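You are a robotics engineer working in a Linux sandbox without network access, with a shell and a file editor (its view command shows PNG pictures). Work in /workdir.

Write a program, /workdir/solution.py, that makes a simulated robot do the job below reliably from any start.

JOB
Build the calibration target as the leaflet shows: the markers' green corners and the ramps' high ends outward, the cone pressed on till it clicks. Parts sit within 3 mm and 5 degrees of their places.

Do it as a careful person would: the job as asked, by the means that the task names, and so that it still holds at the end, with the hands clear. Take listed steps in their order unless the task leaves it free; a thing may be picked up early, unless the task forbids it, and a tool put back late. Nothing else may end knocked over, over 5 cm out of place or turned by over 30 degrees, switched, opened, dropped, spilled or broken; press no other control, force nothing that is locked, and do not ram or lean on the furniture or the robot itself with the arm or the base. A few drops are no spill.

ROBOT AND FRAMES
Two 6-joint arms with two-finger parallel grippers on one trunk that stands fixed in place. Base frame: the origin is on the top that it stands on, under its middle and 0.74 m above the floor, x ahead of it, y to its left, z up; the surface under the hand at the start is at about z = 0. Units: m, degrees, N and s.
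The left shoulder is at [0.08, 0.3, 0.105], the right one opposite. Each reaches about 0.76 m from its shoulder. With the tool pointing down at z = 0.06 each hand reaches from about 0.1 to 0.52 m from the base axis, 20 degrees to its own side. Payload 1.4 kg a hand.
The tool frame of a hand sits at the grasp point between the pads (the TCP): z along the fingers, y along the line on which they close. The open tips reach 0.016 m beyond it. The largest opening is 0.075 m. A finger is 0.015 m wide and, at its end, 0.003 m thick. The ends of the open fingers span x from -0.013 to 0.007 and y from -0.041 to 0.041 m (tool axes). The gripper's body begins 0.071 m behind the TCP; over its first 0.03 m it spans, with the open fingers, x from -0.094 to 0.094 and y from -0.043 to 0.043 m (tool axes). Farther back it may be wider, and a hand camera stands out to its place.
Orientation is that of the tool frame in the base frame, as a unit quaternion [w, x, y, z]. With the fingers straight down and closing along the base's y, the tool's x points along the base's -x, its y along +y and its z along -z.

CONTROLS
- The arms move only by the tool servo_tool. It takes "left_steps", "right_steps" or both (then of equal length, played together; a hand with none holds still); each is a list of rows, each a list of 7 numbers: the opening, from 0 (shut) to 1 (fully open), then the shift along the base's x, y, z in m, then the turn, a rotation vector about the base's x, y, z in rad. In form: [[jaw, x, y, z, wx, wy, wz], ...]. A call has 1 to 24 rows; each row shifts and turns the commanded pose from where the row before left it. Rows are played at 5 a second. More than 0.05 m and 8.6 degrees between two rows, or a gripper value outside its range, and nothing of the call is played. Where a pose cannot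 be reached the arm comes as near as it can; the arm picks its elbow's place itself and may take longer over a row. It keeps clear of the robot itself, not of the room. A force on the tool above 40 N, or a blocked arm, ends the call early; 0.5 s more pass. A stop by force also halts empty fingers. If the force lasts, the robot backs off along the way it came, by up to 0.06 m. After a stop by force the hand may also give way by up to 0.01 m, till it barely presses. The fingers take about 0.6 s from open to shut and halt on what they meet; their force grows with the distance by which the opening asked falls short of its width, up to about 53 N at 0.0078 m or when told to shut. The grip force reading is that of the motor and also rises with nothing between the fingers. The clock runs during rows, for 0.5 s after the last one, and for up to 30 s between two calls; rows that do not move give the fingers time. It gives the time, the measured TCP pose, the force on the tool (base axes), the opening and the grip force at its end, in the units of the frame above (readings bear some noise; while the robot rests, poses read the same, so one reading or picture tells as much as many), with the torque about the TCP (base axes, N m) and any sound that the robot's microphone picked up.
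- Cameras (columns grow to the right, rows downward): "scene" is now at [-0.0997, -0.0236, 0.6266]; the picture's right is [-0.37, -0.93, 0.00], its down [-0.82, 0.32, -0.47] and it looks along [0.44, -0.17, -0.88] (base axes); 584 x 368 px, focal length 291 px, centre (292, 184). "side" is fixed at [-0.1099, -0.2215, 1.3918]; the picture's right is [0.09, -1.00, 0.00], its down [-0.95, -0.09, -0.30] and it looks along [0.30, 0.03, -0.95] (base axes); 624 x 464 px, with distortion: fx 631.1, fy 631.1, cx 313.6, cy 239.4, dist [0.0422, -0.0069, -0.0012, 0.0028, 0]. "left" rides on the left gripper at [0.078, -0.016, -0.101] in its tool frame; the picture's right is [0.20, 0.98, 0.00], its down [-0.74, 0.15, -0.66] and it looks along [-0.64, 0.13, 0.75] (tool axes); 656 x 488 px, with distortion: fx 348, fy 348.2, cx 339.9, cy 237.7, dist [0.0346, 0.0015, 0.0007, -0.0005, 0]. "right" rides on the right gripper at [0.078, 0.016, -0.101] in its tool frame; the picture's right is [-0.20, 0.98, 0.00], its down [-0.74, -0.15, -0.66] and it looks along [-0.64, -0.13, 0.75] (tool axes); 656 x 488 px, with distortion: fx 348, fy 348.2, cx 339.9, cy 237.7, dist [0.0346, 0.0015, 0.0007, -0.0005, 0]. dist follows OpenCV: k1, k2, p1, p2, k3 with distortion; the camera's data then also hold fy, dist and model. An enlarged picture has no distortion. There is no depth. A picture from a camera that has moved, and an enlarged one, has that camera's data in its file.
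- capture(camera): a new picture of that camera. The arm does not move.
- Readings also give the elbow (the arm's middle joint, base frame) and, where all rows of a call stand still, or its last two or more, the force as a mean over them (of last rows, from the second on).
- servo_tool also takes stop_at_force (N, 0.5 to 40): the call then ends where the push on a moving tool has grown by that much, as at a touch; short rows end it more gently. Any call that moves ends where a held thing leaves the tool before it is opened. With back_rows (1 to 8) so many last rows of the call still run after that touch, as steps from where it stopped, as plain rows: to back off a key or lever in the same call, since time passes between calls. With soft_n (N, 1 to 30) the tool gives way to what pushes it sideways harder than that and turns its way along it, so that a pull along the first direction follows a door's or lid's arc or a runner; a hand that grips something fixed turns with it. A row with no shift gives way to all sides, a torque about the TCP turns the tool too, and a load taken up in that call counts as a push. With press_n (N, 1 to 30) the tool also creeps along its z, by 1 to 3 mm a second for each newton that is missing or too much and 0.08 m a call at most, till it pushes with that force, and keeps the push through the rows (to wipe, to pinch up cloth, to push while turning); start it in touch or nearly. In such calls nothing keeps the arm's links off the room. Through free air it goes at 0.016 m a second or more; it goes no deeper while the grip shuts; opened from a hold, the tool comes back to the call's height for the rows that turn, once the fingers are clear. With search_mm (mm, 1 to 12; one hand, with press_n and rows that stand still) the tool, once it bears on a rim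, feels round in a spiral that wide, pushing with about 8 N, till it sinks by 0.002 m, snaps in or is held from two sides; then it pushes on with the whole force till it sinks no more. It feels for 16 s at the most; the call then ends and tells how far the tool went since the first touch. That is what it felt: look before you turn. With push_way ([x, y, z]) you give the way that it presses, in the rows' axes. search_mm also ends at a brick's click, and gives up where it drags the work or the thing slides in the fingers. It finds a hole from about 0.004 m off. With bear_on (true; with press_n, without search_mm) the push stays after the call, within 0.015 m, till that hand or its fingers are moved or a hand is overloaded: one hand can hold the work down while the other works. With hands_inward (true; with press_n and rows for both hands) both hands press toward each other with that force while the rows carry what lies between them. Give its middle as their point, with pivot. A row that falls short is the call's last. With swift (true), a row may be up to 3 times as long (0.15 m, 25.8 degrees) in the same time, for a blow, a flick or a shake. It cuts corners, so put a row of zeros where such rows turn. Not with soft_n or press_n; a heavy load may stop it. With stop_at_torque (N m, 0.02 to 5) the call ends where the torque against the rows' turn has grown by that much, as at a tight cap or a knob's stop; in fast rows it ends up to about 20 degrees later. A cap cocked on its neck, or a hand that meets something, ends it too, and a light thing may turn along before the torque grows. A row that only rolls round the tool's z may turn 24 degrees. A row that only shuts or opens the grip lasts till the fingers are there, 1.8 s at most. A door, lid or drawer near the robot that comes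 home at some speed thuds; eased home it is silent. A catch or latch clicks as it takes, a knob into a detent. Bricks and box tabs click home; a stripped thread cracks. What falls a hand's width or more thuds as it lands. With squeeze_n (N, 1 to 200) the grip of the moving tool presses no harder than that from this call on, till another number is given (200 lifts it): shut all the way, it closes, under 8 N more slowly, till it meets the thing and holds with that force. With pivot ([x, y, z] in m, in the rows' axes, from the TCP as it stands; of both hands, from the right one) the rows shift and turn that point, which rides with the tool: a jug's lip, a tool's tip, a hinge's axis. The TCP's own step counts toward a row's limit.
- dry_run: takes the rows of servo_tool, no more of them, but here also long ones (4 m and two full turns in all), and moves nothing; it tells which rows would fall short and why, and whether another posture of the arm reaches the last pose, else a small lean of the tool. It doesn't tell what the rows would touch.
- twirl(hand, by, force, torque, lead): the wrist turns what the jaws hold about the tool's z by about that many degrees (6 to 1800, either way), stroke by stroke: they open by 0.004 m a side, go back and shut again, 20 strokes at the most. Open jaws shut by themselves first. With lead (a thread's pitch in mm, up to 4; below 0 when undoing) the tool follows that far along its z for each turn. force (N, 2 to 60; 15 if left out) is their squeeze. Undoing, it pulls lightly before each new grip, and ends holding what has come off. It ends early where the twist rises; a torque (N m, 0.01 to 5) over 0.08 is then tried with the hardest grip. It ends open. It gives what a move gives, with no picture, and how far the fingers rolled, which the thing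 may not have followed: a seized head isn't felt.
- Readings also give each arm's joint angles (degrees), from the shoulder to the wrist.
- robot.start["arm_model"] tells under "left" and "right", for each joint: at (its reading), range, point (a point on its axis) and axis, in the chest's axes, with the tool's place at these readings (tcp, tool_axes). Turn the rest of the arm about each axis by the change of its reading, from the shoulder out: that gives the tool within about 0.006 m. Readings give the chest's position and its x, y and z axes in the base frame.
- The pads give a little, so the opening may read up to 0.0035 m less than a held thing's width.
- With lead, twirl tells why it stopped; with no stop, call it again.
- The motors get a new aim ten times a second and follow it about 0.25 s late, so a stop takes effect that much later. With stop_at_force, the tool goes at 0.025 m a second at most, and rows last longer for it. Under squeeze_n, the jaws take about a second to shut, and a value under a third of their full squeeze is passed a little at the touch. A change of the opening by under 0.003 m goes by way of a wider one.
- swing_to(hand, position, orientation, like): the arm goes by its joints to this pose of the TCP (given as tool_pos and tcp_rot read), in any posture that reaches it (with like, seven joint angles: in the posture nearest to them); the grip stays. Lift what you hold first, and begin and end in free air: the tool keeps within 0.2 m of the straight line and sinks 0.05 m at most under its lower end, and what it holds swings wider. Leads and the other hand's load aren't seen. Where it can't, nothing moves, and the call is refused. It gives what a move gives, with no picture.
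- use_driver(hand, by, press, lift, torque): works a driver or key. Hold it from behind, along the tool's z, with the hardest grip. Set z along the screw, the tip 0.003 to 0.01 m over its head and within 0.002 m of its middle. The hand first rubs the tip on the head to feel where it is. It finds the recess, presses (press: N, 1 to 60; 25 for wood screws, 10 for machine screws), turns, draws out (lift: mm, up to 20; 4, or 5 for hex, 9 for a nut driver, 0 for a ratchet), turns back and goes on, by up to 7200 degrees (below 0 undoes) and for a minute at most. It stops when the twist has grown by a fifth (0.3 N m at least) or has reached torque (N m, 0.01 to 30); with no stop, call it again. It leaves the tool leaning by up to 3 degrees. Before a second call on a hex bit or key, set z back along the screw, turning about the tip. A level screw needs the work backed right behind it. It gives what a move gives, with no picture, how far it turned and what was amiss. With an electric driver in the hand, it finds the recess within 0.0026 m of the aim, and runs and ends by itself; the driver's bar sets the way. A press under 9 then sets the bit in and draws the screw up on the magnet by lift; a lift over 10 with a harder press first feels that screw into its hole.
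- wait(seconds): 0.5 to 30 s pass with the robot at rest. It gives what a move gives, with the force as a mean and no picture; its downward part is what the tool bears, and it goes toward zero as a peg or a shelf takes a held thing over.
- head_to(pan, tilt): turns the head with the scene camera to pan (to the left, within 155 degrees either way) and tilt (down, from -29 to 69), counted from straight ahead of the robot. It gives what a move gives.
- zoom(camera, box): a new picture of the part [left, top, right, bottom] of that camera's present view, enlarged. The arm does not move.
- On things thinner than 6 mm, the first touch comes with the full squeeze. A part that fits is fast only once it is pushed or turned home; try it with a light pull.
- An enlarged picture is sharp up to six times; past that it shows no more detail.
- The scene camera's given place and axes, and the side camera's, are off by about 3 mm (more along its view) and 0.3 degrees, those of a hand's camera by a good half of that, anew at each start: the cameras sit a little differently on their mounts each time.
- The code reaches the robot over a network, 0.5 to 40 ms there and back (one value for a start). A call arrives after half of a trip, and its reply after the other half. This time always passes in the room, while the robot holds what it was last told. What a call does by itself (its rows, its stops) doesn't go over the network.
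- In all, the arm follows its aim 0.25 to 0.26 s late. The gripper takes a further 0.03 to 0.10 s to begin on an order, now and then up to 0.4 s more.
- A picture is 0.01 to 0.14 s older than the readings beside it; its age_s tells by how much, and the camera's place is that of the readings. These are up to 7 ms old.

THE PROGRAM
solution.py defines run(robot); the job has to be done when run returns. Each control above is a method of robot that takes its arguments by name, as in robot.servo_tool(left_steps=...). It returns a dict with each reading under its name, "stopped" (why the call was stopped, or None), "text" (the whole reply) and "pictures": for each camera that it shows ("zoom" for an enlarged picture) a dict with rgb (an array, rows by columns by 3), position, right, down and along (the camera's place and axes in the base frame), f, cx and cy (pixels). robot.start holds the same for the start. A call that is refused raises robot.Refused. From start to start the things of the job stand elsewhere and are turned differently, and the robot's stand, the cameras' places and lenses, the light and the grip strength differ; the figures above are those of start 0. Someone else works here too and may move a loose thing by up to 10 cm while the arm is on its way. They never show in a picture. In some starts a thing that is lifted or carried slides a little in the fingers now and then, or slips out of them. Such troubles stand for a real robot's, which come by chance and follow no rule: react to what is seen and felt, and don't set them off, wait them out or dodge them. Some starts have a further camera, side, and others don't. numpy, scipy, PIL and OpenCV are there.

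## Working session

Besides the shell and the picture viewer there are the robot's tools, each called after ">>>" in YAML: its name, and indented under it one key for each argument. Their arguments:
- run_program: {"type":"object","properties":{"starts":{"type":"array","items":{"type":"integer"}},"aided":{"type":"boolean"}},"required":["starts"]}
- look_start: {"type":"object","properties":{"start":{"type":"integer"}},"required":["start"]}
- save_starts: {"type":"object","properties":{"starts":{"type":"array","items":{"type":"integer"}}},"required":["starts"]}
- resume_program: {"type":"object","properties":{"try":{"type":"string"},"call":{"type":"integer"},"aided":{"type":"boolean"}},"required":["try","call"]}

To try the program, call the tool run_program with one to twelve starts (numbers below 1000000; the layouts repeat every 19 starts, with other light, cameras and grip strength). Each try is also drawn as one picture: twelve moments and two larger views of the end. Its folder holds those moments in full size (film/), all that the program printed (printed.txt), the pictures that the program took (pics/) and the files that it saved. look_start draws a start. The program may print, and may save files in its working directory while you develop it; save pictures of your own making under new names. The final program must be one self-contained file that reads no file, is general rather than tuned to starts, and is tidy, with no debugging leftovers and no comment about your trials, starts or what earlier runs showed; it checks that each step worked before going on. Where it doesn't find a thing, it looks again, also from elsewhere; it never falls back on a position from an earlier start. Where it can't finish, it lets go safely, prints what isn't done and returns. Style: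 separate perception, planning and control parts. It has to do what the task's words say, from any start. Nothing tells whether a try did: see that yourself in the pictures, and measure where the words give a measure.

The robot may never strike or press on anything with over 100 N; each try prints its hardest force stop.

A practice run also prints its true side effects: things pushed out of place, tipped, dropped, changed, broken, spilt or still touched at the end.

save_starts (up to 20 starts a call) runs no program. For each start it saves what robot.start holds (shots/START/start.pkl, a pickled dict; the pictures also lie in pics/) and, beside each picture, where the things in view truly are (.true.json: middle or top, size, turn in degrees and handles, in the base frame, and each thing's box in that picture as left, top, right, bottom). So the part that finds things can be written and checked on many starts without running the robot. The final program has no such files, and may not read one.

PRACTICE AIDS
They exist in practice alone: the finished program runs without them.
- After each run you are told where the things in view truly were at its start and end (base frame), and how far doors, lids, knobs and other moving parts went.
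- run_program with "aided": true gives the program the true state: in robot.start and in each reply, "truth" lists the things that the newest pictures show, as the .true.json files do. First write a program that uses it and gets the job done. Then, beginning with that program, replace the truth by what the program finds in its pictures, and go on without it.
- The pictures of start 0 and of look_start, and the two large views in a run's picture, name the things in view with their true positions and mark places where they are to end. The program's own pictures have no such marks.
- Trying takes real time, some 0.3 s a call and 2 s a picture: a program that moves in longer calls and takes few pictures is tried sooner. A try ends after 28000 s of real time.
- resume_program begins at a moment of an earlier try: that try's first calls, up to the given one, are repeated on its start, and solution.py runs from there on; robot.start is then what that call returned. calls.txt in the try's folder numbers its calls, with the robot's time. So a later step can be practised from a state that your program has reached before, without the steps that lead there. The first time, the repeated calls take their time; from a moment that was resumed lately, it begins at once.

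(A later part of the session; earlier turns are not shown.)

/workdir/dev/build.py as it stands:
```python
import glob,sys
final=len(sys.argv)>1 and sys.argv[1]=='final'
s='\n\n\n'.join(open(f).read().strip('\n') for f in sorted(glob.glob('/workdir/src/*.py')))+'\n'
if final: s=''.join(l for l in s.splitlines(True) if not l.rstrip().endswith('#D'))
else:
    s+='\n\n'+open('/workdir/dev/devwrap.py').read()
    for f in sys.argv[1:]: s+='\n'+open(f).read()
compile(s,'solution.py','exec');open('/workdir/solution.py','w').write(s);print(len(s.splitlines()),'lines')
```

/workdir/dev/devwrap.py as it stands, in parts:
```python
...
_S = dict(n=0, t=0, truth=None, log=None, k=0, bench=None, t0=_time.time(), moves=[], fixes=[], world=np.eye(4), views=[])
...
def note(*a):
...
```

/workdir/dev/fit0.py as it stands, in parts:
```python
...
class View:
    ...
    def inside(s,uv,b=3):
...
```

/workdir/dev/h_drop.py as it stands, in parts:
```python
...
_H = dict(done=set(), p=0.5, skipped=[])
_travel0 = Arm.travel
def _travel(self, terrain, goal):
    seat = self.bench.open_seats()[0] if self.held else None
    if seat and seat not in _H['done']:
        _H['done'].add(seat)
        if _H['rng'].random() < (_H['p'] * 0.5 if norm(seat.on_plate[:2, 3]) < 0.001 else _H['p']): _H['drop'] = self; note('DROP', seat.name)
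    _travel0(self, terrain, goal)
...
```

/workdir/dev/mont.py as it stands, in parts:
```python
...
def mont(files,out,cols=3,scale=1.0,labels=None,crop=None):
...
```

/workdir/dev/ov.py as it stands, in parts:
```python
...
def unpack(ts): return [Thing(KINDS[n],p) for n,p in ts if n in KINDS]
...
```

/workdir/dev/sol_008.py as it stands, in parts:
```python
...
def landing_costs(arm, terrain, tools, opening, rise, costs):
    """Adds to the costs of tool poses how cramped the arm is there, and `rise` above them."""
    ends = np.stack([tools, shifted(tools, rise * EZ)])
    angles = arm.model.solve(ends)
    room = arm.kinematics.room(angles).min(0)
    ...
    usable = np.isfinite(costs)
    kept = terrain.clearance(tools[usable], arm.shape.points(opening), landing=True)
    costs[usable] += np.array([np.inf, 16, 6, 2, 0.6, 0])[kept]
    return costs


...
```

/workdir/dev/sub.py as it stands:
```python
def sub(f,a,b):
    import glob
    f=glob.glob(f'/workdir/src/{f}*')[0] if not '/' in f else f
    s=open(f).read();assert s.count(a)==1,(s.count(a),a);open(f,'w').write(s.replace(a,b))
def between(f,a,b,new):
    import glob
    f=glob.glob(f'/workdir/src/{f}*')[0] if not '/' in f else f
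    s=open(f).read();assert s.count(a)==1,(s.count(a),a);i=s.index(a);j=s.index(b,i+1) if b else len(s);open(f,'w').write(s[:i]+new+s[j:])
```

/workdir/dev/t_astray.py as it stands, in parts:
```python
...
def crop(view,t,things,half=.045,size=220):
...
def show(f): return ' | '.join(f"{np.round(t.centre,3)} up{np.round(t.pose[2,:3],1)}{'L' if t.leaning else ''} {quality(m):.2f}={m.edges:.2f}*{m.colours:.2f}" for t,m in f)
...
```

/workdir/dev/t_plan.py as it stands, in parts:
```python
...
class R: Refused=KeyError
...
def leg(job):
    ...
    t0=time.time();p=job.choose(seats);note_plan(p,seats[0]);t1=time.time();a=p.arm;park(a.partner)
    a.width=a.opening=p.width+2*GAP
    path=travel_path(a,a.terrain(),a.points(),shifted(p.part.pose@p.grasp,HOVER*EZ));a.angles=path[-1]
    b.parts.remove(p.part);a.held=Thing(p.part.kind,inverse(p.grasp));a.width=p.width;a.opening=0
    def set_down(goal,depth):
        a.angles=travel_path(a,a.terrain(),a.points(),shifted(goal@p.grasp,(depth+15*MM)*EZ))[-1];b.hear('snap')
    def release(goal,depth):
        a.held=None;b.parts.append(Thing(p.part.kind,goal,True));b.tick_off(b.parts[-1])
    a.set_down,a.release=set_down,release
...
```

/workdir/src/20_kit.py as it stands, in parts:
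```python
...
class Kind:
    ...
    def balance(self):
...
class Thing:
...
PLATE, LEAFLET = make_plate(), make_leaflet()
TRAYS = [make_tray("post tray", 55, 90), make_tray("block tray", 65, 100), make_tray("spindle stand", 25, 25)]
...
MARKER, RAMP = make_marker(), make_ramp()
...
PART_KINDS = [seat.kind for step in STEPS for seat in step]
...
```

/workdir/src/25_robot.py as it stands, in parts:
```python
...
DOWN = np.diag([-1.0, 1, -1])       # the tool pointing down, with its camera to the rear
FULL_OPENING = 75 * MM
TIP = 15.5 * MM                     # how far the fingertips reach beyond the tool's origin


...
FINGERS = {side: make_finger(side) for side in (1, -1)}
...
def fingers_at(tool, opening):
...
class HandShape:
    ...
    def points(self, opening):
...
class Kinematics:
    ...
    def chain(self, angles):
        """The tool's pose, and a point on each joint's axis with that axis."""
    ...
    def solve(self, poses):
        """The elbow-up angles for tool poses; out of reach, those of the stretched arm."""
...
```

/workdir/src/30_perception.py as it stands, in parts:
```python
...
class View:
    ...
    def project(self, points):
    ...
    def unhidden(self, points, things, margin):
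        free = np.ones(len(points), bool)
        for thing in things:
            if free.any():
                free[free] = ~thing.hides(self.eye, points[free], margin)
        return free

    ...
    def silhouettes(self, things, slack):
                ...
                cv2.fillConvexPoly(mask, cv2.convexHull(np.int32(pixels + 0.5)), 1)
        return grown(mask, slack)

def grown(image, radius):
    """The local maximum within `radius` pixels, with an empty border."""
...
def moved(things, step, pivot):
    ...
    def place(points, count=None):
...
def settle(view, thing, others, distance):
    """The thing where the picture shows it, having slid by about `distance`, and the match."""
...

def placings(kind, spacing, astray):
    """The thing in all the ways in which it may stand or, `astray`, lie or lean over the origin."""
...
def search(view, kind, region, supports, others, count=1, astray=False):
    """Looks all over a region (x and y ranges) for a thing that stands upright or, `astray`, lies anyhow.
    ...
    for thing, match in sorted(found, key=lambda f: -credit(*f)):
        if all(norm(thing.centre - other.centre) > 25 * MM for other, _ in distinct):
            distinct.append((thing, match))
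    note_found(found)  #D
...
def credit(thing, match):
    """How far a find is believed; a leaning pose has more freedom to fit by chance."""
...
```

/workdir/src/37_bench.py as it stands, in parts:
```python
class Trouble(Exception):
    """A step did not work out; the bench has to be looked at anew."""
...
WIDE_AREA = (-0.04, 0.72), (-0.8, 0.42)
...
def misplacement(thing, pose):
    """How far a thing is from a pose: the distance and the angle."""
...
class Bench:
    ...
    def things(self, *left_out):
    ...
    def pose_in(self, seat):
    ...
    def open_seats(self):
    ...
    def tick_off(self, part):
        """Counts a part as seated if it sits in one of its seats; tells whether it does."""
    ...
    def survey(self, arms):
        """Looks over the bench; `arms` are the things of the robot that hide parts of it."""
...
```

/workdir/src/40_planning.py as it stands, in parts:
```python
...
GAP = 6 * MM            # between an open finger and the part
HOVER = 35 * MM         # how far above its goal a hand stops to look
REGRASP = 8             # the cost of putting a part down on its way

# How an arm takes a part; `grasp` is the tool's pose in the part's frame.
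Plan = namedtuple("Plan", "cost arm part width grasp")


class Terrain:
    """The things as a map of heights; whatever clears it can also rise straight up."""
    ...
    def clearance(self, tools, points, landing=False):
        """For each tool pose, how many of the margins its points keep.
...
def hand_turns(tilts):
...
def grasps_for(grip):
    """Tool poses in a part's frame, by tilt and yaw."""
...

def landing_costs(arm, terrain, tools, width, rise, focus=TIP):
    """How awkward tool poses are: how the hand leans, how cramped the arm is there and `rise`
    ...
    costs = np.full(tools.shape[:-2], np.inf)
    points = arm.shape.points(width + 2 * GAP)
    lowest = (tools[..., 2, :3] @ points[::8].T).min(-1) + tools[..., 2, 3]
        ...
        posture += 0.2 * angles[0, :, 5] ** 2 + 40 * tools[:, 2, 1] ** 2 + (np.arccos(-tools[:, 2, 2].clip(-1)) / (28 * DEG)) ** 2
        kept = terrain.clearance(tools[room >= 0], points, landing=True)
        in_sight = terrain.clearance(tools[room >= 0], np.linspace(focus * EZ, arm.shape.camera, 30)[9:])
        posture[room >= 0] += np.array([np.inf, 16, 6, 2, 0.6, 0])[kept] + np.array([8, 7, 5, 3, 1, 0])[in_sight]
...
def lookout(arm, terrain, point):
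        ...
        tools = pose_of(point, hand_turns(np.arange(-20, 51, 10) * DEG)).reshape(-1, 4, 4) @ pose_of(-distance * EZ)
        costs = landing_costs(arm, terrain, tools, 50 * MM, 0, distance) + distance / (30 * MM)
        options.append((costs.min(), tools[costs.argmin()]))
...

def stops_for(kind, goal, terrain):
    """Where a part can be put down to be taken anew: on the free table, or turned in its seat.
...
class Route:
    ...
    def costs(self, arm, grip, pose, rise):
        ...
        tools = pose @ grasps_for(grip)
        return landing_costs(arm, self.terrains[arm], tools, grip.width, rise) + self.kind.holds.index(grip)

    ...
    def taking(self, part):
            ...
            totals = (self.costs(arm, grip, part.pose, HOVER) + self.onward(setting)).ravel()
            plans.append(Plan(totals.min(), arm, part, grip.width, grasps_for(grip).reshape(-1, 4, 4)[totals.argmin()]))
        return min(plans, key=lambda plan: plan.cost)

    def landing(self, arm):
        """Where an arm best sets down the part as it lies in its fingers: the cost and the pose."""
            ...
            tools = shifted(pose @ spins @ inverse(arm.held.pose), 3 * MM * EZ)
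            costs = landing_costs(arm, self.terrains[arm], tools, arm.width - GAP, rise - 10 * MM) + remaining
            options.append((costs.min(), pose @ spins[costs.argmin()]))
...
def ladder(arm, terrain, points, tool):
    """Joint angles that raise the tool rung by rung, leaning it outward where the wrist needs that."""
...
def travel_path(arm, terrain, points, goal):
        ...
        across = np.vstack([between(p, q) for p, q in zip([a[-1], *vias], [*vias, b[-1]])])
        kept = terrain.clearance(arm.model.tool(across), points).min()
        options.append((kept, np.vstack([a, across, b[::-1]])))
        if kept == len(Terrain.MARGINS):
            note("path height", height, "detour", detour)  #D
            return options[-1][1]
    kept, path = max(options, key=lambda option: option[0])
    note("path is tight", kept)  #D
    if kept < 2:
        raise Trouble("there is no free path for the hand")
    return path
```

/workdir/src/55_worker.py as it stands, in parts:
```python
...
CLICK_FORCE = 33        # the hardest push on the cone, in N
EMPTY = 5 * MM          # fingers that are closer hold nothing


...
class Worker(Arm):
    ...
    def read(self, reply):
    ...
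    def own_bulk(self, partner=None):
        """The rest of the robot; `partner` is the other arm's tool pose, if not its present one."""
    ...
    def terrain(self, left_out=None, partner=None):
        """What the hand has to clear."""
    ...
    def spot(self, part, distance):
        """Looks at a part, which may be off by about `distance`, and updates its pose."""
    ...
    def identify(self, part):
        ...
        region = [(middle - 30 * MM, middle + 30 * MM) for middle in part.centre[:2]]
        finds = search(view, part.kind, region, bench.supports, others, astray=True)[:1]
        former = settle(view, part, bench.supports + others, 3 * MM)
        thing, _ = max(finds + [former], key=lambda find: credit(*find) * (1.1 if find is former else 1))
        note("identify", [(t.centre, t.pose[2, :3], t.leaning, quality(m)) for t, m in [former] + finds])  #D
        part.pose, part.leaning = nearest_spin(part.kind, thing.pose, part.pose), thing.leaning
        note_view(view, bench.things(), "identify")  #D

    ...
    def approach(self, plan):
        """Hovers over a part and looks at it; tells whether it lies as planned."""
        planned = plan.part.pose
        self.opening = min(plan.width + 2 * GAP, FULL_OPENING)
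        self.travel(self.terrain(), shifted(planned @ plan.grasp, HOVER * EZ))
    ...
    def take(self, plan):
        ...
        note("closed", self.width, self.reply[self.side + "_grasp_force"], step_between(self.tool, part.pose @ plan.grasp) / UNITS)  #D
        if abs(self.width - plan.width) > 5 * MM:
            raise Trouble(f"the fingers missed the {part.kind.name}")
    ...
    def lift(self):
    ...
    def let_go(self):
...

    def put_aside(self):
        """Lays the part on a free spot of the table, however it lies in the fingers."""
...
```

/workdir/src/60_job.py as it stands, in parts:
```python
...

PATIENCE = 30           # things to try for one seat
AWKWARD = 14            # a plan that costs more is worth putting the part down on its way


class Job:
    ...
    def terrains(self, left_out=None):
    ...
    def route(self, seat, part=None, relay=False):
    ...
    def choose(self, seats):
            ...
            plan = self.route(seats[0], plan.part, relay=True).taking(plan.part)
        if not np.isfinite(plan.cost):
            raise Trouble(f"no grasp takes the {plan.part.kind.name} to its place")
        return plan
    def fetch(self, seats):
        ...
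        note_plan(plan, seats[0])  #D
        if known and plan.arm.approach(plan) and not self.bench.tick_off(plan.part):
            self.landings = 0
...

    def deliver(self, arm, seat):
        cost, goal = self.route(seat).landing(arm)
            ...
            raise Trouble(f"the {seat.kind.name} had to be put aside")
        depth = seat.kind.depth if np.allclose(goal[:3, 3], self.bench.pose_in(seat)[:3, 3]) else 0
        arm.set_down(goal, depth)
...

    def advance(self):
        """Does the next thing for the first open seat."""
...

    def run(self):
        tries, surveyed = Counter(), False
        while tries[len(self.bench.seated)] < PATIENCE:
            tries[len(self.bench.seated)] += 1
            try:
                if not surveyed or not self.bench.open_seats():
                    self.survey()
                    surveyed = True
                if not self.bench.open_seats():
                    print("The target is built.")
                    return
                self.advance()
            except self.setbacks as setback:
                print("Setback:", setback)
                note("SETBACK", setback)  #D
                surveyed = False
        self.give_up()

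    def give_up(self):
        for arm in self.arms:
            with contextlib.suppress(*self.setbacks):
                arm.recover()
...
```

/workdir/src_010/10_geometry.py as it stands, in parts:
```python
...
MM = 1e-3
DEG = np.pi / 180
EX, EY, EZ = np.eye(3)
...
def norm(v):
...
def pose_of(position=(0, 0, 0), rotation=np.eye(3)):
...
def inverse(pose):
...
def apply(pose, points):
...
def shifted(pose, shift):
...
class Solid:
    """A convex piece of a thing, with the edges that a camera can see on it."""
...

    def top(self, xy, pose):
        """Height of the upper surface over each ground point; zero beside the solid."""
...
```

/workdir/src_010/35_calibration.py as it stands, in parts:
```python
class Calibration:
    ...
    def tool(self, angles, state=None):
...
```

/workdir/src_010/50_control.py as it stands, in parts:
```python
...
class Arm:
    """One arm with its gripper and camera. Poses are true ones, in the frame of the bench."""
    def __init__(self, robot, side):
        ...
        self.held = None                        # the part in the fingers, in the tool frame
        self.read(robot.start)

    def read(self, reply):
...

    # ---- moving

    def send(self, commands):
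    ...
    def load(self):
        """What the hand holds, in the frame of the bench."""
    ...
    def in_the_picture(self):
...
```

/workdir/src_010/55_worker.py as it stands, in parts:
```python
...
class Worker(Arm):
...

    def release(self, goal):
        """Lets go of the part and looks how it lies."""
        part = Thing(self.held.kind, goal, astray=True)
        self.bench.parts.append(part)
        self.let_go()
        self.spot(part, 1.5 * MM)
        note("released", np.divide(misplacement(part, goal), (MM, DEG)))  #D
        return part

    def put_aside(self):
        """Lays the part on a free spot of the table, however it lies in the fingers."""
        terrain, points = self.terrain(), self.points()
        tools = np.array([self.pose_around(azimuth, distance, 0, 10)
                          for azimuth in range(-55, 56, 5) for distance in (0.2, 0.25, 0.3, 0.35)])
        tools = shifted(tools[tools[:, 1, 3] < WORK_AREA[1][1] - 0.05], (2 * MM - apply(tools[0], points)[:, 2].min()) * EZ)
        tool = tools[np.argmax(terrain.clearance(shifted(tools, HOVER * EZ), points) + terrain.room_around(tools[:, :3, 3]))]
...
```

View /workdir/view/a.png

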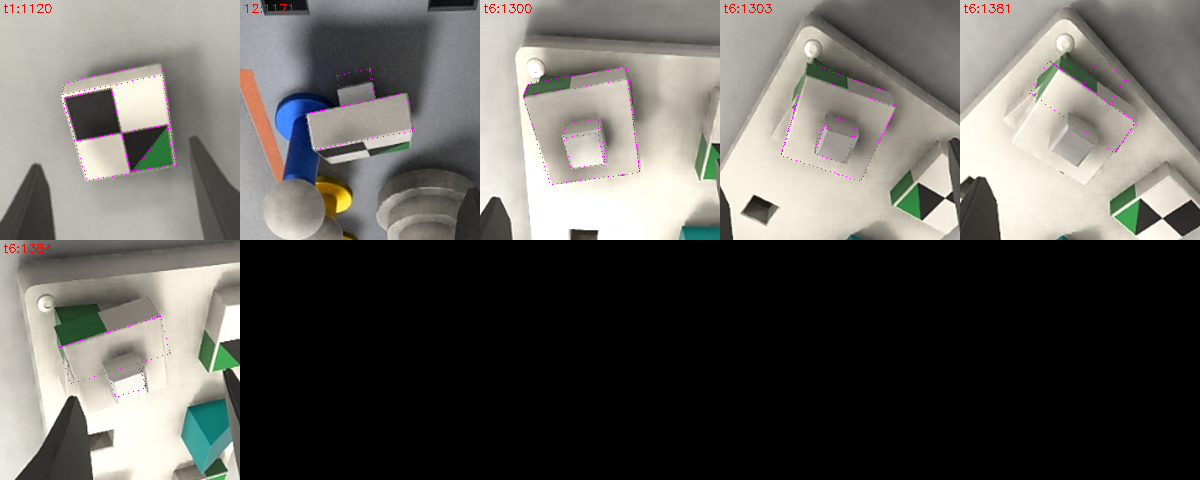

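```bash
cd /workdir && f(){ awk -v a=$2 -v b=$3 '$1>=a && $1<=b' runs/011_start$1/log.txt | grep -v "  move\|see block\|see base\|see post\| thing \|seated?" | cut -c1-${4:-220}; echo; }; f 6 411 417; f 12 733 737; f 1 1529 1534; f 12 1630 1638 130;  awk '$1>=1638 && $1<=1760' runs/011_start12/log.txt | grep "ramp" | grep -v "see\|thing\|TRUTH" | cut -c1-200 | head
```

```text
411 595s identify [[[0.1262 -0.2019 0.0141] [-0.99 0. -0.1132] False 0.6746] [[0.1262 -0.2019 0.0141] [-0.99 -0. -0.1132] False 0.6778]]
412 595s   see yellow ball post 1 step [0.32 -0.02 -0.10 -0.01 -0.02 -0.03] sd0 4.30 sd [0.22 0.45 0.44 0.10 0.11 0.49] e0.69 c1.00 s1.00
412 595s costs [[inf] [inf]]
412 595s PLAN yellow ball post at row -1, column -1 left cost 23.89 from [0.1119 -0.197 0.0158] tilt -70 q [89.30 49.35 59.62 65.83 100.34 -113.14] real 923
412 595s path height 0.146 detour 0
415 611s identify [[[0.1242 -0.202 0.0141] [-0.99 0.0004 -0.1132] False 0.6294] [[0.1242 -0.202 0.0141] [-0.99 -0. -0.1132] False 0.6323]]
416 611s   see yellow ball post 1 step [0.61 -0.22 0.95 -0.07 0.09 -0.10] sd0 4.40 sd [0.35 0.13 0.68 0.32 0.34 0.49] e0.67 c1.00 s1.00
417 619s REPLY {'left hand out of reach, approached as far as the arm can': "row 2 (row 2: the arm would meet the robot's body; short by 0.008 m and 0.0 degrees)"}
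417 619s TEXT time: 618.6
417 619s SETBACK the left arm stopped short: out of reach

733 1082s grasp error [-0.39 0.34 -0.06 0.11 0.07 0.10]
734 1083s closed 0.0234 57.00 [-0.76 0.68 0.15 0.28 0.16 0.19]
734 1083s   TRUTH short ball post mine-true [-0.5 0.2 -0.2] tilt 96 93.10 yaw 143.00 -120.90 [0.149 -0.027 0.014]
736 1085s   see yellow ball post 1 step [-0.28 -1.03 0.23 -0.48 -1.96 -0.86] sd0 2.90 sd [0.22 0.08 0.31 0.89 0.24 0.51] e0.80 c1.00 s0.68
736 1085s   TRUTH short ball post mine-true [-0.3 -0.4 1.20] tilt 95 94.30 yaw 144.00 -123.30 [0.149 -0.028 0.036]
736 1085s LANDING 7.52 [0.228 -0.2014 0.026] [-0. 0. 1.00]
736 1085s path is tight 0
736 1085s SETBACK there is no free path for the hand
737 1087s path height 0.1523 detour 0

1529 2686s   see corner marker 1 step [-1.40 -0.10 -1.19 0.61 -4.45 0.28] sd0 2.60 sd [0.72 0.13 1.26 0.50 0.30 0.44] e0.48 c1.00 s1.00
1530 2688s grasp error [-1.11 0.41 1.75 -0.00 -0.42 0.04]
1531 2688s grasp error [0.13 0.03 1.38 -0.10 -0.29 -0.02]
1532 2690s closed 0.013 58.00 [0.32 0.03 1.88 -0.10 -0.29 -0.05]
1532 2690s SETBACK the fingers missed the corner marker
1534 2692s path is tight 1
1534 2692s SETBACK there is no free path for the hand

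1630 3116s search ramp block True []
1630 3116s path height 0.15 detour 0
1632 3119s search ramp block True [[[0.2852 -0.0867 0.045] [0.1616 -0.0842 0.98] 0.86] [[0.2889 -0.0565 0.0278] [-0.89 0.1563 -0.4
1632 3119s INSPECT ramp block [0.2852 -0.0867 0.045] right 2.33
1632 3119s path height 0.1441 detour 0
1634 3130s identify [[[0.2836 -0.0872 0.0424] [0.1678 -0.0547 0.98] True 0.4457] [[0.2865 -0.0853 0.036] [0. -0. 1.00] False 0.83]
1635 3130s   see ramp block 1 step [0.56 0.09 -0.06 -0.01 -0.03 -0.07] sd0 4.30 sd [0.20 0.18 0.28 0.14 0.16 0.58] e0.83 c1.00 s1.
1635 3130s costs [[8.83]]
1635 3130s PLAN ramp block at row 0, column -2 right cost 8.83 from [0.287 -0.0853 0.0256] tilt -5 q [48.81 23.36 96.13 66.85 91.6
1635 3130s path height 0.0798 detour 0
1637 3143s identify [[[0.2863 -0.0854 0.036] [0. -0. 1.00] False 0.87] [[0.2863 -0.0854 0.036] [0. 0. 1.00] False 0.87]]
1638 3143s   see ramp block 1 step [-0.14 -0.55 0.00 0.01 0.00 -0.04] sd0 4.30 sd [0.12 0.16 0.16 0.18 0.17 0.49] e0.87 c1.00 s0.7

1671 3182s seated? ramp block at row 0, column 2 0. 1.00 [0.2993 0.174]
1671 3182s seated? ramp block at row 0, column -2 0.89 1.00 [0.4169 0.90]
1671 3182s search ramp block False []
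1671 3182s search ramp block True []
1673 3189s search ramp block True []
1675 3192s search ramp block True []
1677 3196s search ramp block True []
1679 3199s search ramp block True []
1681 3202s search ramp block True []
1683 3205s search ramp block True []
```

```bash
cd /workdir && rm -f view/* && python3 dev/mont.py view/a.png 4 0.45 $(ls runs/011_start12/v16[7-9]*_around.jpg | head -11); cat > dev/t_path.py <<'E'
import sys;sys.path.insert(0,'/workdir/dev')
from t_astray import *
class R: Refused=KeyError
def state(run,n):
    L=load(run+'/log.pkl');r=R();r.start={**load(f"/workdir/shots/{int(run.split('start')[1])%19}/start.pkl")}
    job=Job(r);b=job.bench;s=[s for s in L['surveys'] if s['n']<=n][-1];th=unpack(s['things'])
    b.plate=th[0];b.trays=[t for t in th if t.kind in TRAYS];b.easels=[t for t in th if t.kind is LEAFLET];b.parts=[t for t in th if t.kind in PART_KINDS];b.clicked=True
    for p in list(b.parts): b.tick_off(p)
    for a in job.arms:
        w=[w for w in L['wrench'] if w['side']==a.side and w['n']<=n][-1];a.angles=a.motors=w['motors'];a.width=a.opening=w['width']
    return job,L
if __name__=='__main__':
    job,L=state('runs/011_start1',1534);a=job.arms[0]
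    print(np.round(a.angles/DEG),np.round(a.kinematics.limits.T/DEG),len(ladder(a,a.terrain(),a.points(),a.tool)))
    for run,n in (('runs/011_start12',736),('runs/011_start17',456)):
        job,L=state(run,n);a=job.arms[0];p=min(job.bench.parts,key=lambda p:norm(p.centre-a.tool[:3,3]));job.bench.parts.remove(p)
        d=[d for d in L['views'] if d['n']==n][-1];f=[o for o in unpack(d['others']) if o.kind is FINGERS[1]][0]
        a.held=Thing(p.kind,inverse(f.pose@pose_of(-a.width/2*EY))@moved(unpack(d['things']),d['match'][0],d['pivot'])[0].pose)
        seat=[s for s in job.bench.open_seats() if s.kind is p.kind][0];cost,goal=job.route(seat).landing(a);tool=shifted(goal,.027*EZ)@inverse(a.held.pose)
        print(cost,np.round(a.angles/DEG),len(ladder(a,a.terrain(),a.points(),a.tool)),np.round(a.model.solve(tool)/DEG),len(ladder(a,a.terrain(),a.points(),tool)))
E
python3 dev/t_path.py
```

```text
[ -5. -11. 129.  61.  87.   4.] [[-148.  -88.    2.  -88.    2. -118.]
 [ 173.  118.  175.   88.  178.  118.]] 26
7.459349922825952 [ 74. -16. 141.  26.  96.  10.] 26 [ 90.  -7. 154.  58. 149. -60.] 10
7.477350509705065 [ 75. -18. 141.  25.  98.  15.] 26 [ 91.  -4. 152.  60. 149. -58.] 9
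```

View /workdir/view/a.png

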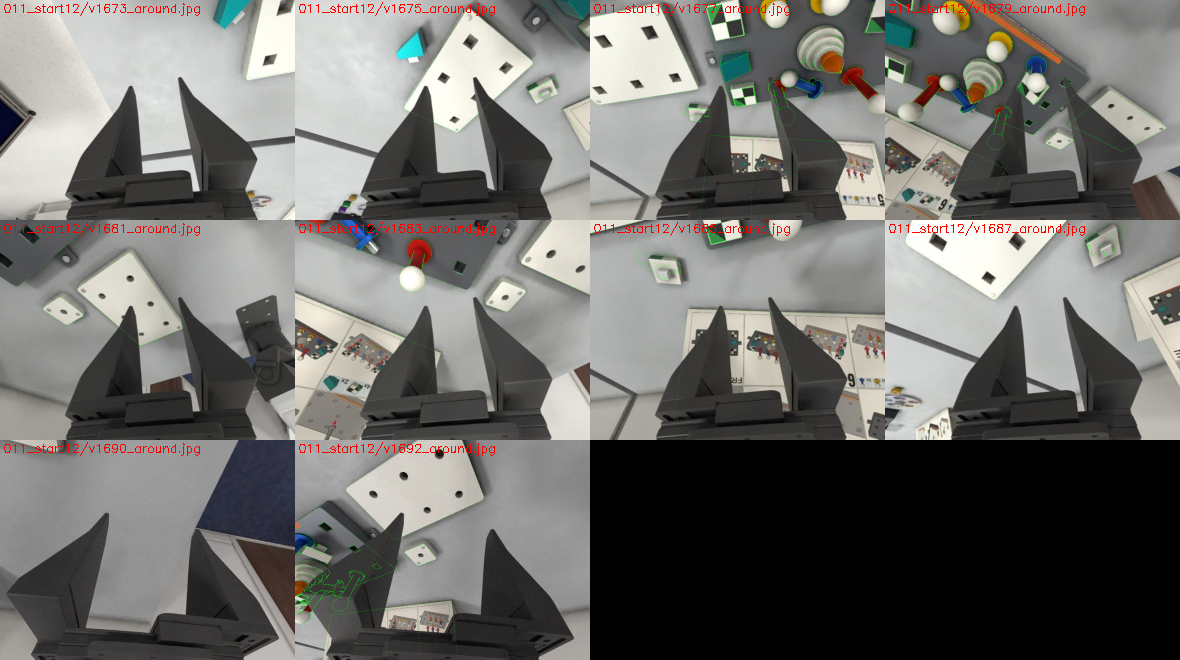

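```bash
cd /workdir && cat > /tmp/e.py <<'E'
import sys;sys.path.insert(0,'/workdir/dev')
from sub import *
between('30','        for thing in things:\n            for solid in thing.kind.solids:\n                pixels = np.clip','        return grown(mask, slack)','''        for corners in [apply(thing.pose, solid.corners) for thing in things for solid in thing.kind.solids]:
            depth = (corners - self.eye) @ self.pose[:3, 2:3] - 20 * MM
            ahead = depth[:, 0] > 0
            if ahead.any():
                front, lead = corners[ahead, None], depth[ahead, None]
                cut = front + (corners[~ahead] - front) * lead / (lead - depth[~ahead])
                pixels = self.project(np.vstack([corners[ahead], cut.reshape(-1, 3)]))
                cv2.fillConvexPoly(mask, cv2.convexHull(np.int32(pixels + 0.5)), 1)
''')
sub('30','''def placings(''','''def is_possible(thing, supports, others):
    """Whether a thing is neither sunk in what it lies on, but for its peg, nor in another's place."""
    body = apply(thing.pose, thing.kind.corners[thing.kind.corners[:, 2] >= 0])
    depths = [support.kind.solids[0].depth(apply(inverse(support.pose), body)) for support in supports]
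    return np.max(depths + [-body[:, 2]]) < 5 * MM \\
        and all(norm(thing.centre - other.centre) > 14 * MM for other in others if other.kind is thing.kind)


def placings(''')
sub('30','''        if all(norm(thing.centre - other.centre) > 25 * MM for other, _ in distinct):
''','''        if is_possible(thing, supports, others) and all(norm(thing.centre - t.centre) > 25 * MM for t, _ in distinct):
''')
sub('10','''    def top(self, xy, pose):''','''    def depth(self, points):
        """How deep points are inside."""
        return -(points @ self.planes[:, :3].T + self.planes[:, 3]).max(1)

    def top(self, xy, pose):''')
between('55','        finds = search(view, part.kind','        note("identify"','''        former = settle(view, part, bench.supports + others, 3 * MM)
        bonus = 1.1 if is_possible(former[0], bench.supports, others) else 0
        finds = search(view, part.kind, region, bench.supports, others, astray=True)[:1]
        thing, _ = max(finds + [former], key=lambda find: credit(*find) * (bonus if find is former else 1))
''')
# paths
between('40','        kept = terrain.clearance(arm.model.tool(across), points).min()',None,'''        kept = terrain.clearance(arm.model.tool(across), points)
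        if kept.min() >= min(2, kept[0], kept[-1]):
            options.append((np.sum((len(Terrain.MARGINS) - kept) ** 3), np.vstack([a, across, b[::-1]])))
        if kept.min() == len(Terrain.MARGINS):
            note("path height", height, "detour", detour)  #D
            break
    if not options:
        raise Trouble("there is no free path for the hand")
    note("tightness", min(option[0] for option in options))  #D
    return min(options, key=lambda option: option[0])[1]
''')
# failed poses
sub('40','''        kept = terrain.clearance(tools[room >= 0], points, landing=True)
''','''        for balked in arm.balked:
            posture += 12 * (norm(tools[:, :3, 3] - balked[:3, 3]) < 20 * MM) * (tools[:, :3, 0] @ balked[:3, 0] > 0.9)
        kept = terrain.clearance(tools[room >= 0], points, landing=True)
''')
sub('50','''        self.read(robot.start)
''','''        self.balked = []                        # tool poses at which something went wrong
        self.read(robot.start)
''')
sub('50','''    # ---- moving
''','''    @contextlib.contextmanager
    def trying(self, tool):
        """Remembers a tool pose if what is tried there ends in a setback."""
        self.balked.append(tool)
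        yield
        self.balked.pop()

    # ---- moving
''')
# pluck
sub('40','''Plan = namedtuple("Plan", "cost arm part width grasp")''','''Plan = namedtuple("Plan", "cost arm part width grasp gap", defaults=[GAP])''')
sub('40','def landing_costs(arm, terrain, tools, width, rise, focus=TIP):','def landing_costs(arm, terrain, tools, opening, rise, focus=TIP):')
sub('40','arm.shape.points(width + 2 * GAP)','arm.shape.points(opening)')
sub('40','landing_costs(arm, terrain, tools, 50 * MM, 0, distance)','landing_costs(arm, terrain, tools, FULL_OPENING, 0, distance)')
sub('40','tools, grip.width, rise)','tools, grip.width + 2 * GAP, rise)')
sub('40','arm.width - GAP, rise','arm.width + GAP, rise')
sub('40','''def stops_for(''','''def pinches(arm, terrain, part, gap=4 * MM):
    """Plans to pinch a hemmed-in part by any of its pieces, only to get it into the open."""
    turns = hand_turns(np.arange(-40, 41, 10) * DEG)
    tips = pose_of(np.outer([1, 4, 8], EZ) * MM - TIP * EZ)
    for solid in part.kind.solids:
        centre, closings = apply(part.pose, solid.balance()), turns[0, :, :, 1]
        spans = (apply(part.pose, solid.corners) - centre) @ closings.T
        widths = np.ptp(spans, axis=0)
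        for k in np.flatnonzero((widths < 1.03 * minimum_filter1d(widths, 3, mode="wrap")) & (widths > 8 * MM)):
            tools = pose_of(centre + closings[k] * (spans[:, k].max() - widths[k] / 2), turns[:, k, None]) @ tips
            costs = landing_costs(arm, terrain, tools, widths[k] + 2 * gap, HOVER) + [8, 3, 0]
            grasp = inverse(part.pose) @ tools.reshape(-1, 4, 4)[costs.argmin()]
            yield Plan(costs.min() + DESPERATE, arm, part, widths[k], grasp, gap)


def stops_for(''')
sub('40','''REGRASP = 8             # the cost of putting a part down on its way
''','''REGRASP = 8             # the cost of putting a part down on its way
AWKWARD = 14            # a plan that costs more is worth that
DESPERATE = 45          # the cost of a grasp with no plan beyond it
''')
sub('60','AWKWARD = 14            # a plan that costs more is worth putting the part down on its way\n','')
sub('55','self.opening = min(plan.width + 2 * GAP, FULL_OPENING)','self.opening = min(plan.width + 2 * plan.gap, FULL_OPENING)')
sub('60','''        if not np.isfinite(plan.cost):
            raise Trouble(f"no grasp''','''        if plan.cost > DESPERATE:
            options = [pinches(arm, terrain, plan.part) for arm, terrain in self.terrains().items()]
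            plan = min([plan, *itertools.chain(*options)], key=lambda option: option.cost)
        if not np.isfinite(plan.cost):
            raise Trouble(f"no grasp''')
between('60','        if known and plan.arm.approach','    def deliver(','''        with plan.arm.trying(plan.part.pose @ plan.grasp):
            if known and plan.arm.approach(plan) and not self.bench.tick_off(plan.part):
                plan.arm.take(plan)
        if plan.arm.held:
            self.landings = 0
            plan.arm.lift()

''')
between('60','        depth = seat.kind.depth if np.allclose','    def advance(','''        if np.allclose(goal[:3, 3], self.bench.pose_in(seat)[:3, 3]):
            arm.set_down(goal, seat.kind.depth)
            arm.check_seat(arm.release(goal))
        else:
            with arm.trying(goal @ inverse(arm.held.pose)):
                arm.set_down(goal, 0)
            arm.release(goal)

''')
between('55','    def release(','    def put_aside(','''    def release(self, goal):
        part = Thing(self.held.kind, goal, astray=True)
        self.bench.parts.append(part)
        self.let_go()
        return part

    def check_seat(self, part):
        """Looks whether a part that was let go sits as it should."""
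        goal = part.pose  #D
        part.leaning = True
        self.spot(part, 1.5 * MM)
        note("released", np.divide(misplacement(part, goal), (MM, DEG)))  #D
        self.bench.tick_off(part)

''')
# patience
between('60','    def run(self):','    def give_up','''    def run(self):
        tries, surveyed = Counter(), False
        while max(tries.values(), default=0) < PATIENCE:
            progress = len(self.bench.seated)
            tries[progress] += 1
            try:
                if not surveyed or not self.bench.open_seats():
                    self.survey()
                    surveyed = True
                if not self.bench.open_seats():
                    print("The target is built.")
                    return
                self.advance()
            except self.setbacks as setback:
                print("Setback:", setback)
                note("SETBACK", setback)  #D
                tries[progress, str(setback)] += PATIENCE / REPEATS
                surveyed = False
        self.give_up()

''')
sub('60','PATIENCE = 30           # things to try for one seat\n','PATIENCE = 36           # things to try for one seat\nREPEATS = 6             # how often the same setback may come up there\n')
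sub('/workdir/dev/h_drop.py','_travel0 = Arm.travel','REPEATS = 3\n_travel0 = Arm.travel')
E
python3 /tmp/e.py; python3 dev/build.py; cat > dev/t_pinch.py <<'E'
from t_path import *
lib._S['log']=open('/dev/null','w');ims=[]
for run,n in (('011_start12',342),('011_start12',1170),('011_start6',855),('011_start6',1717),('011_start6',411)):
    job,L=state('../runs/'+run,n);s=[s for s in L['surveys'] if s['n']==n][0];v=sv('../runs/'+run,s)
    p=[p for p in job.bench.parts if p.pose[2,2]<.9][-1];t0=time.time()
    pl=min([q for a,T in job.terrains().items() for q in pinches(a,T,p)],key=lambda q:q.cost)
    print(p.kind.name,round(pl.cost,1),pl.arm.side,round(pl.width,3),np.round(apply(pl.grasp,TIP*EZ),3),round(time.time()-t0,1))
    ims.append(crop(v,p.centre,fingers_at(p.pose@pl.grasp,pl.width+2*pl.gap),.06,240))
mont(ims,'../view/a.png',5,1,None)
job,L=state('../runs/011_start12',1675);s=[s for s in L['surveys'] if s['n']==1675][0];v=sv('../runs/011_start12',s);a=job.arms[0];b=job.bench
print(show(search(v,RAMP,WIDE_AREA,b.supports,b.things(*b.supports)+a.in_the_picture()+a.own_bulk(),1,True)[:3]))
E
rm -f view/*; cd dev; timeout 500 python3 t_pinch.py
```

```text
2136 lines
blue ball post 51.3 right 0.031 [0.008 0.    0.003] 0.3
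corner marker 53.5 left 0.044 [0.004 0.003 0.001] 0.1
yellow ball post inf right 0.011 [ 0.001 -0.    -0.005] 0.5
corner marker 52.5 right 0.055 [0.006 0.005 0.009] 0.1
yellow ball post 59.5 right 0.025 [ 0.001 -0.     0.03 ] 0.3
[ 0.16  -0.482  0.014] up[-0. -1.  0.] 0.75=0.75*1.00 | [ 0.17  -0.457  0.021] up[0.9 0.1 0.4]L 0.13=0.23*0.55
```

```bash
cd /workdir && cat > /tmp/e.py <<'E'
import sys;sys.path.insert(0,'/workdir/dev')
from sub import *
between('40','    for solid in part.kind.solids:\n        centre, closings','def stops_for(','''    for solid in part.kind.solids + [Solid(part.kind.corners)]:
        centre, closings = apply(part.pose, solid.balance()), turns[0, :, :, 1]
        spans = (apply(part.pose, solid.corners) - centre) @ closings.T
        widths = np.ptp(spans, axis=0)
        before, after = np.roll(widths, 1), np.roll(widths, -1)
        steady = (widths < np.minimum(before, after)) | (np.abs(after - before) < 0.08 * widths)
        for k in np.flatnonzero(steady & (widths > 8 * MM) & (widths < FULL_OPENING - 2 * gap)):
            tools = pose_of(centre + closings[k] * (spans[:, k].max() - widths[k] / 2), turns[:, k, None]) @ tips
            costs = landing_costs(arm, terrain, tools, widths[k] + 2 * gap, HOVER) + [8, 3, 0]
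            grasp = inverse(part.pose) @ tools.reshape(-1, 4, 4)[costs.argmin()]
            yield Plan(DESPERATE + costs.min() + 20 * np.log(widths[k] / widths.min()), arm, part, widths[k], grasp, gap)


''')
sub('/workdir/dev/t_pinch.py',"p=[p for p in job.bench.parts if p.pose[2,2]<.9][-1]","p=[p for p in job.bench.parts if p.pose[2,2]<.9 and (n!=1717 or p.kind is RAMP)][-1]")
E
python3 /tmp/e.py; rm -f view/*; cd dev; timeout 500 python3 t_pinch.py
```

```text
blue ball post 52.3 right 0.031 [0.008 0.001 0.024] 0.5
corner marker 57.9 left 0.044 [0.004 0.003 0.001] 0.3
yellow ball post 63.6 left 0.055 [0.008 0.001 0.016] 0.5
ramp block 65.7 right 0.013 [ 0.     0.    -0.001] 0.3
yellow ball post 52.5 right 0.031 [0.008 0.001 0.014] 0.4
[ 0.16  -0.482  0.014] up[-0. -1.  0.] 0.75=0.75*1.00 | [ 0.17  -0.457  0.021] up[0.9 0.1 0.4]L 0.13=0.23*0.55
```

View /workdir/view/a.png

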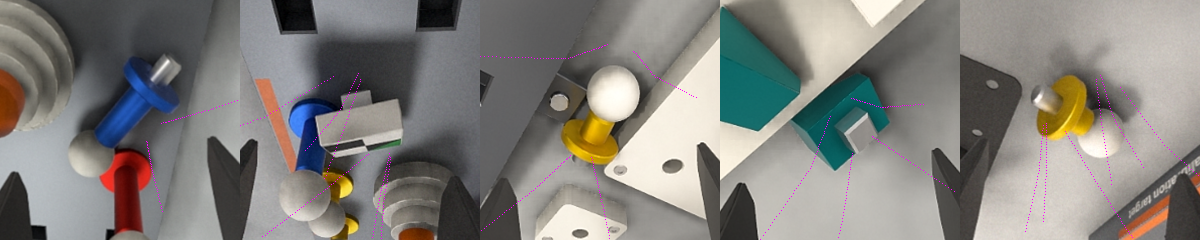

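```bash
cd /workdir && cat > /tmp/e.py <<'E'
import sys;sys.path.insert(0,'/workdir/dev')
from sub import *
between('40','# How an arm takes a part;','class Terrain','''# How an arm takes a part: the tool's pose in the part's frame, how wide the fingers open, and the
# least width at which they have to stop.
Plan = namedtuple("Plan", "cost arm part grasp opening least")


''')
sub('40','''            costs = landing_costs(arm, terrain, tools, widths[k] + 2 * gap, HOVER) + [8, 3, 0]
''','''            opening, squint = widths[k] + 2 * gap, np.log(widths[k] / widths.min())
            costs = landing_costs(arm, terrain, tools, opening, HOVER) + [8, 3, 0] + 20 * squint + DESPERATE
''')
sub('40','yield Plan(DESPERATE + costs.min() + 20 * np.log(widths[k] / widths.min()), arm, part, widths[k], grasp, gap)','yield Plan(costs.min(), arm, part, grasp, opening, EMPTY)')
sub('40','''            plans.append(Plan(totals.min(), arm, part, grip.width, grasps_for(grip).reshape(-1, 4, 4)[totals.argmin()]))
''','''            grasp = grasps_for(grip).reshape(-1, 4, 4)[totals.argmin()]
            plans.append(Plan(totals.min(), arm, part, grasp, grip.width + 2 * GAP, grip.width - 5 * MM))
''')
sub('55','EMPTY = 5 * MM          # fingers that are closer hold nothing\n','')
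sub('25','FULL_OPENING = 75 * MM\n','FULL_OPENING = 75 * MM\nEMPTY = 5 * MM                      # fingers that are closer hold nothing\n')
sub('55','self.opening = min(plan.width + 2 * plan.gap, FULL_OPENING)','self.opening = plan.opening')
sub('55','if abs(self.width - plan.width) > 5 * MM:','if not plan.least < self.width < plan.opening - 5 * MM:')
sub('/workdir/dev/h_drop.py',"(_H['p'] * 0.5 if norm(seat.on_plate[:2, 3]) < 0.001 else _H['p'])","{'cone': 1, 'spindle': .7, 'corner marker': .8, 'ramp block': .8}.get(seat.kind.name, .3)")
E
python3 /tmp/e.py; sed -i 's/a.width=a.opening=p.width+2\*GAP/a.width=a.opening=p.opening/; s/a.width=p.width;/a.width=p.opening-2*GAP;/; s/def release(goal,depth):/a.check_seat=b.tick_off\n    def release(goal):/; s/;b.tick_off(b.parts\[-1\])/;return b.parts[-1]/' dev/t_plan.py; python3 dev/build.py dev/h_drop.py; cd dev; timeout 500 python3 t_plan.py 22 c | grep -E "PLAN|Error|Trouble|line" | cut -c1-90 | head -9
```

```text
2182 lines
0 0s PLAN spindle at row 0, column 0 right cost 0.96 from [0.3644 0.0121 0.018] tilt 10 q 
0 0s PLAN large step disc at row 0, column 0 right cost 0.72 from [0.4162 -0.5345 -0.] til
0 0s PLAN medium step disc at row 0, column 0 right cost 3.00 from [0.4249 0.1116 -0.] til
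0 0s PLAN small step disc at row 0, column 0 right cost 1.20 from [0.4431 -0.4391 -0.] til
0 0s PLAN cone at row 0, column 0 left cost 5.86 from [0.53 0.2 0.] tilt 35 q [11.53 26.94
0 0s PLAN red ball post at row 1, column -1 right cost 0.93 from [0.2818 0.0245 0.018] til
0 0s PLAN yellow ball post at row -1, column -1 right cost 1.45 from [0.2217 0.0248 0.018]
0 0s PLAN blue ball post at row 1, column 0 right cost 2.06 from [0.222 0.0828 0.018] tilt
0 0s PLAN red ball post at row 1, column 1 right cost 1.29 from [0.282 0.0825 0.018] tilt 
```

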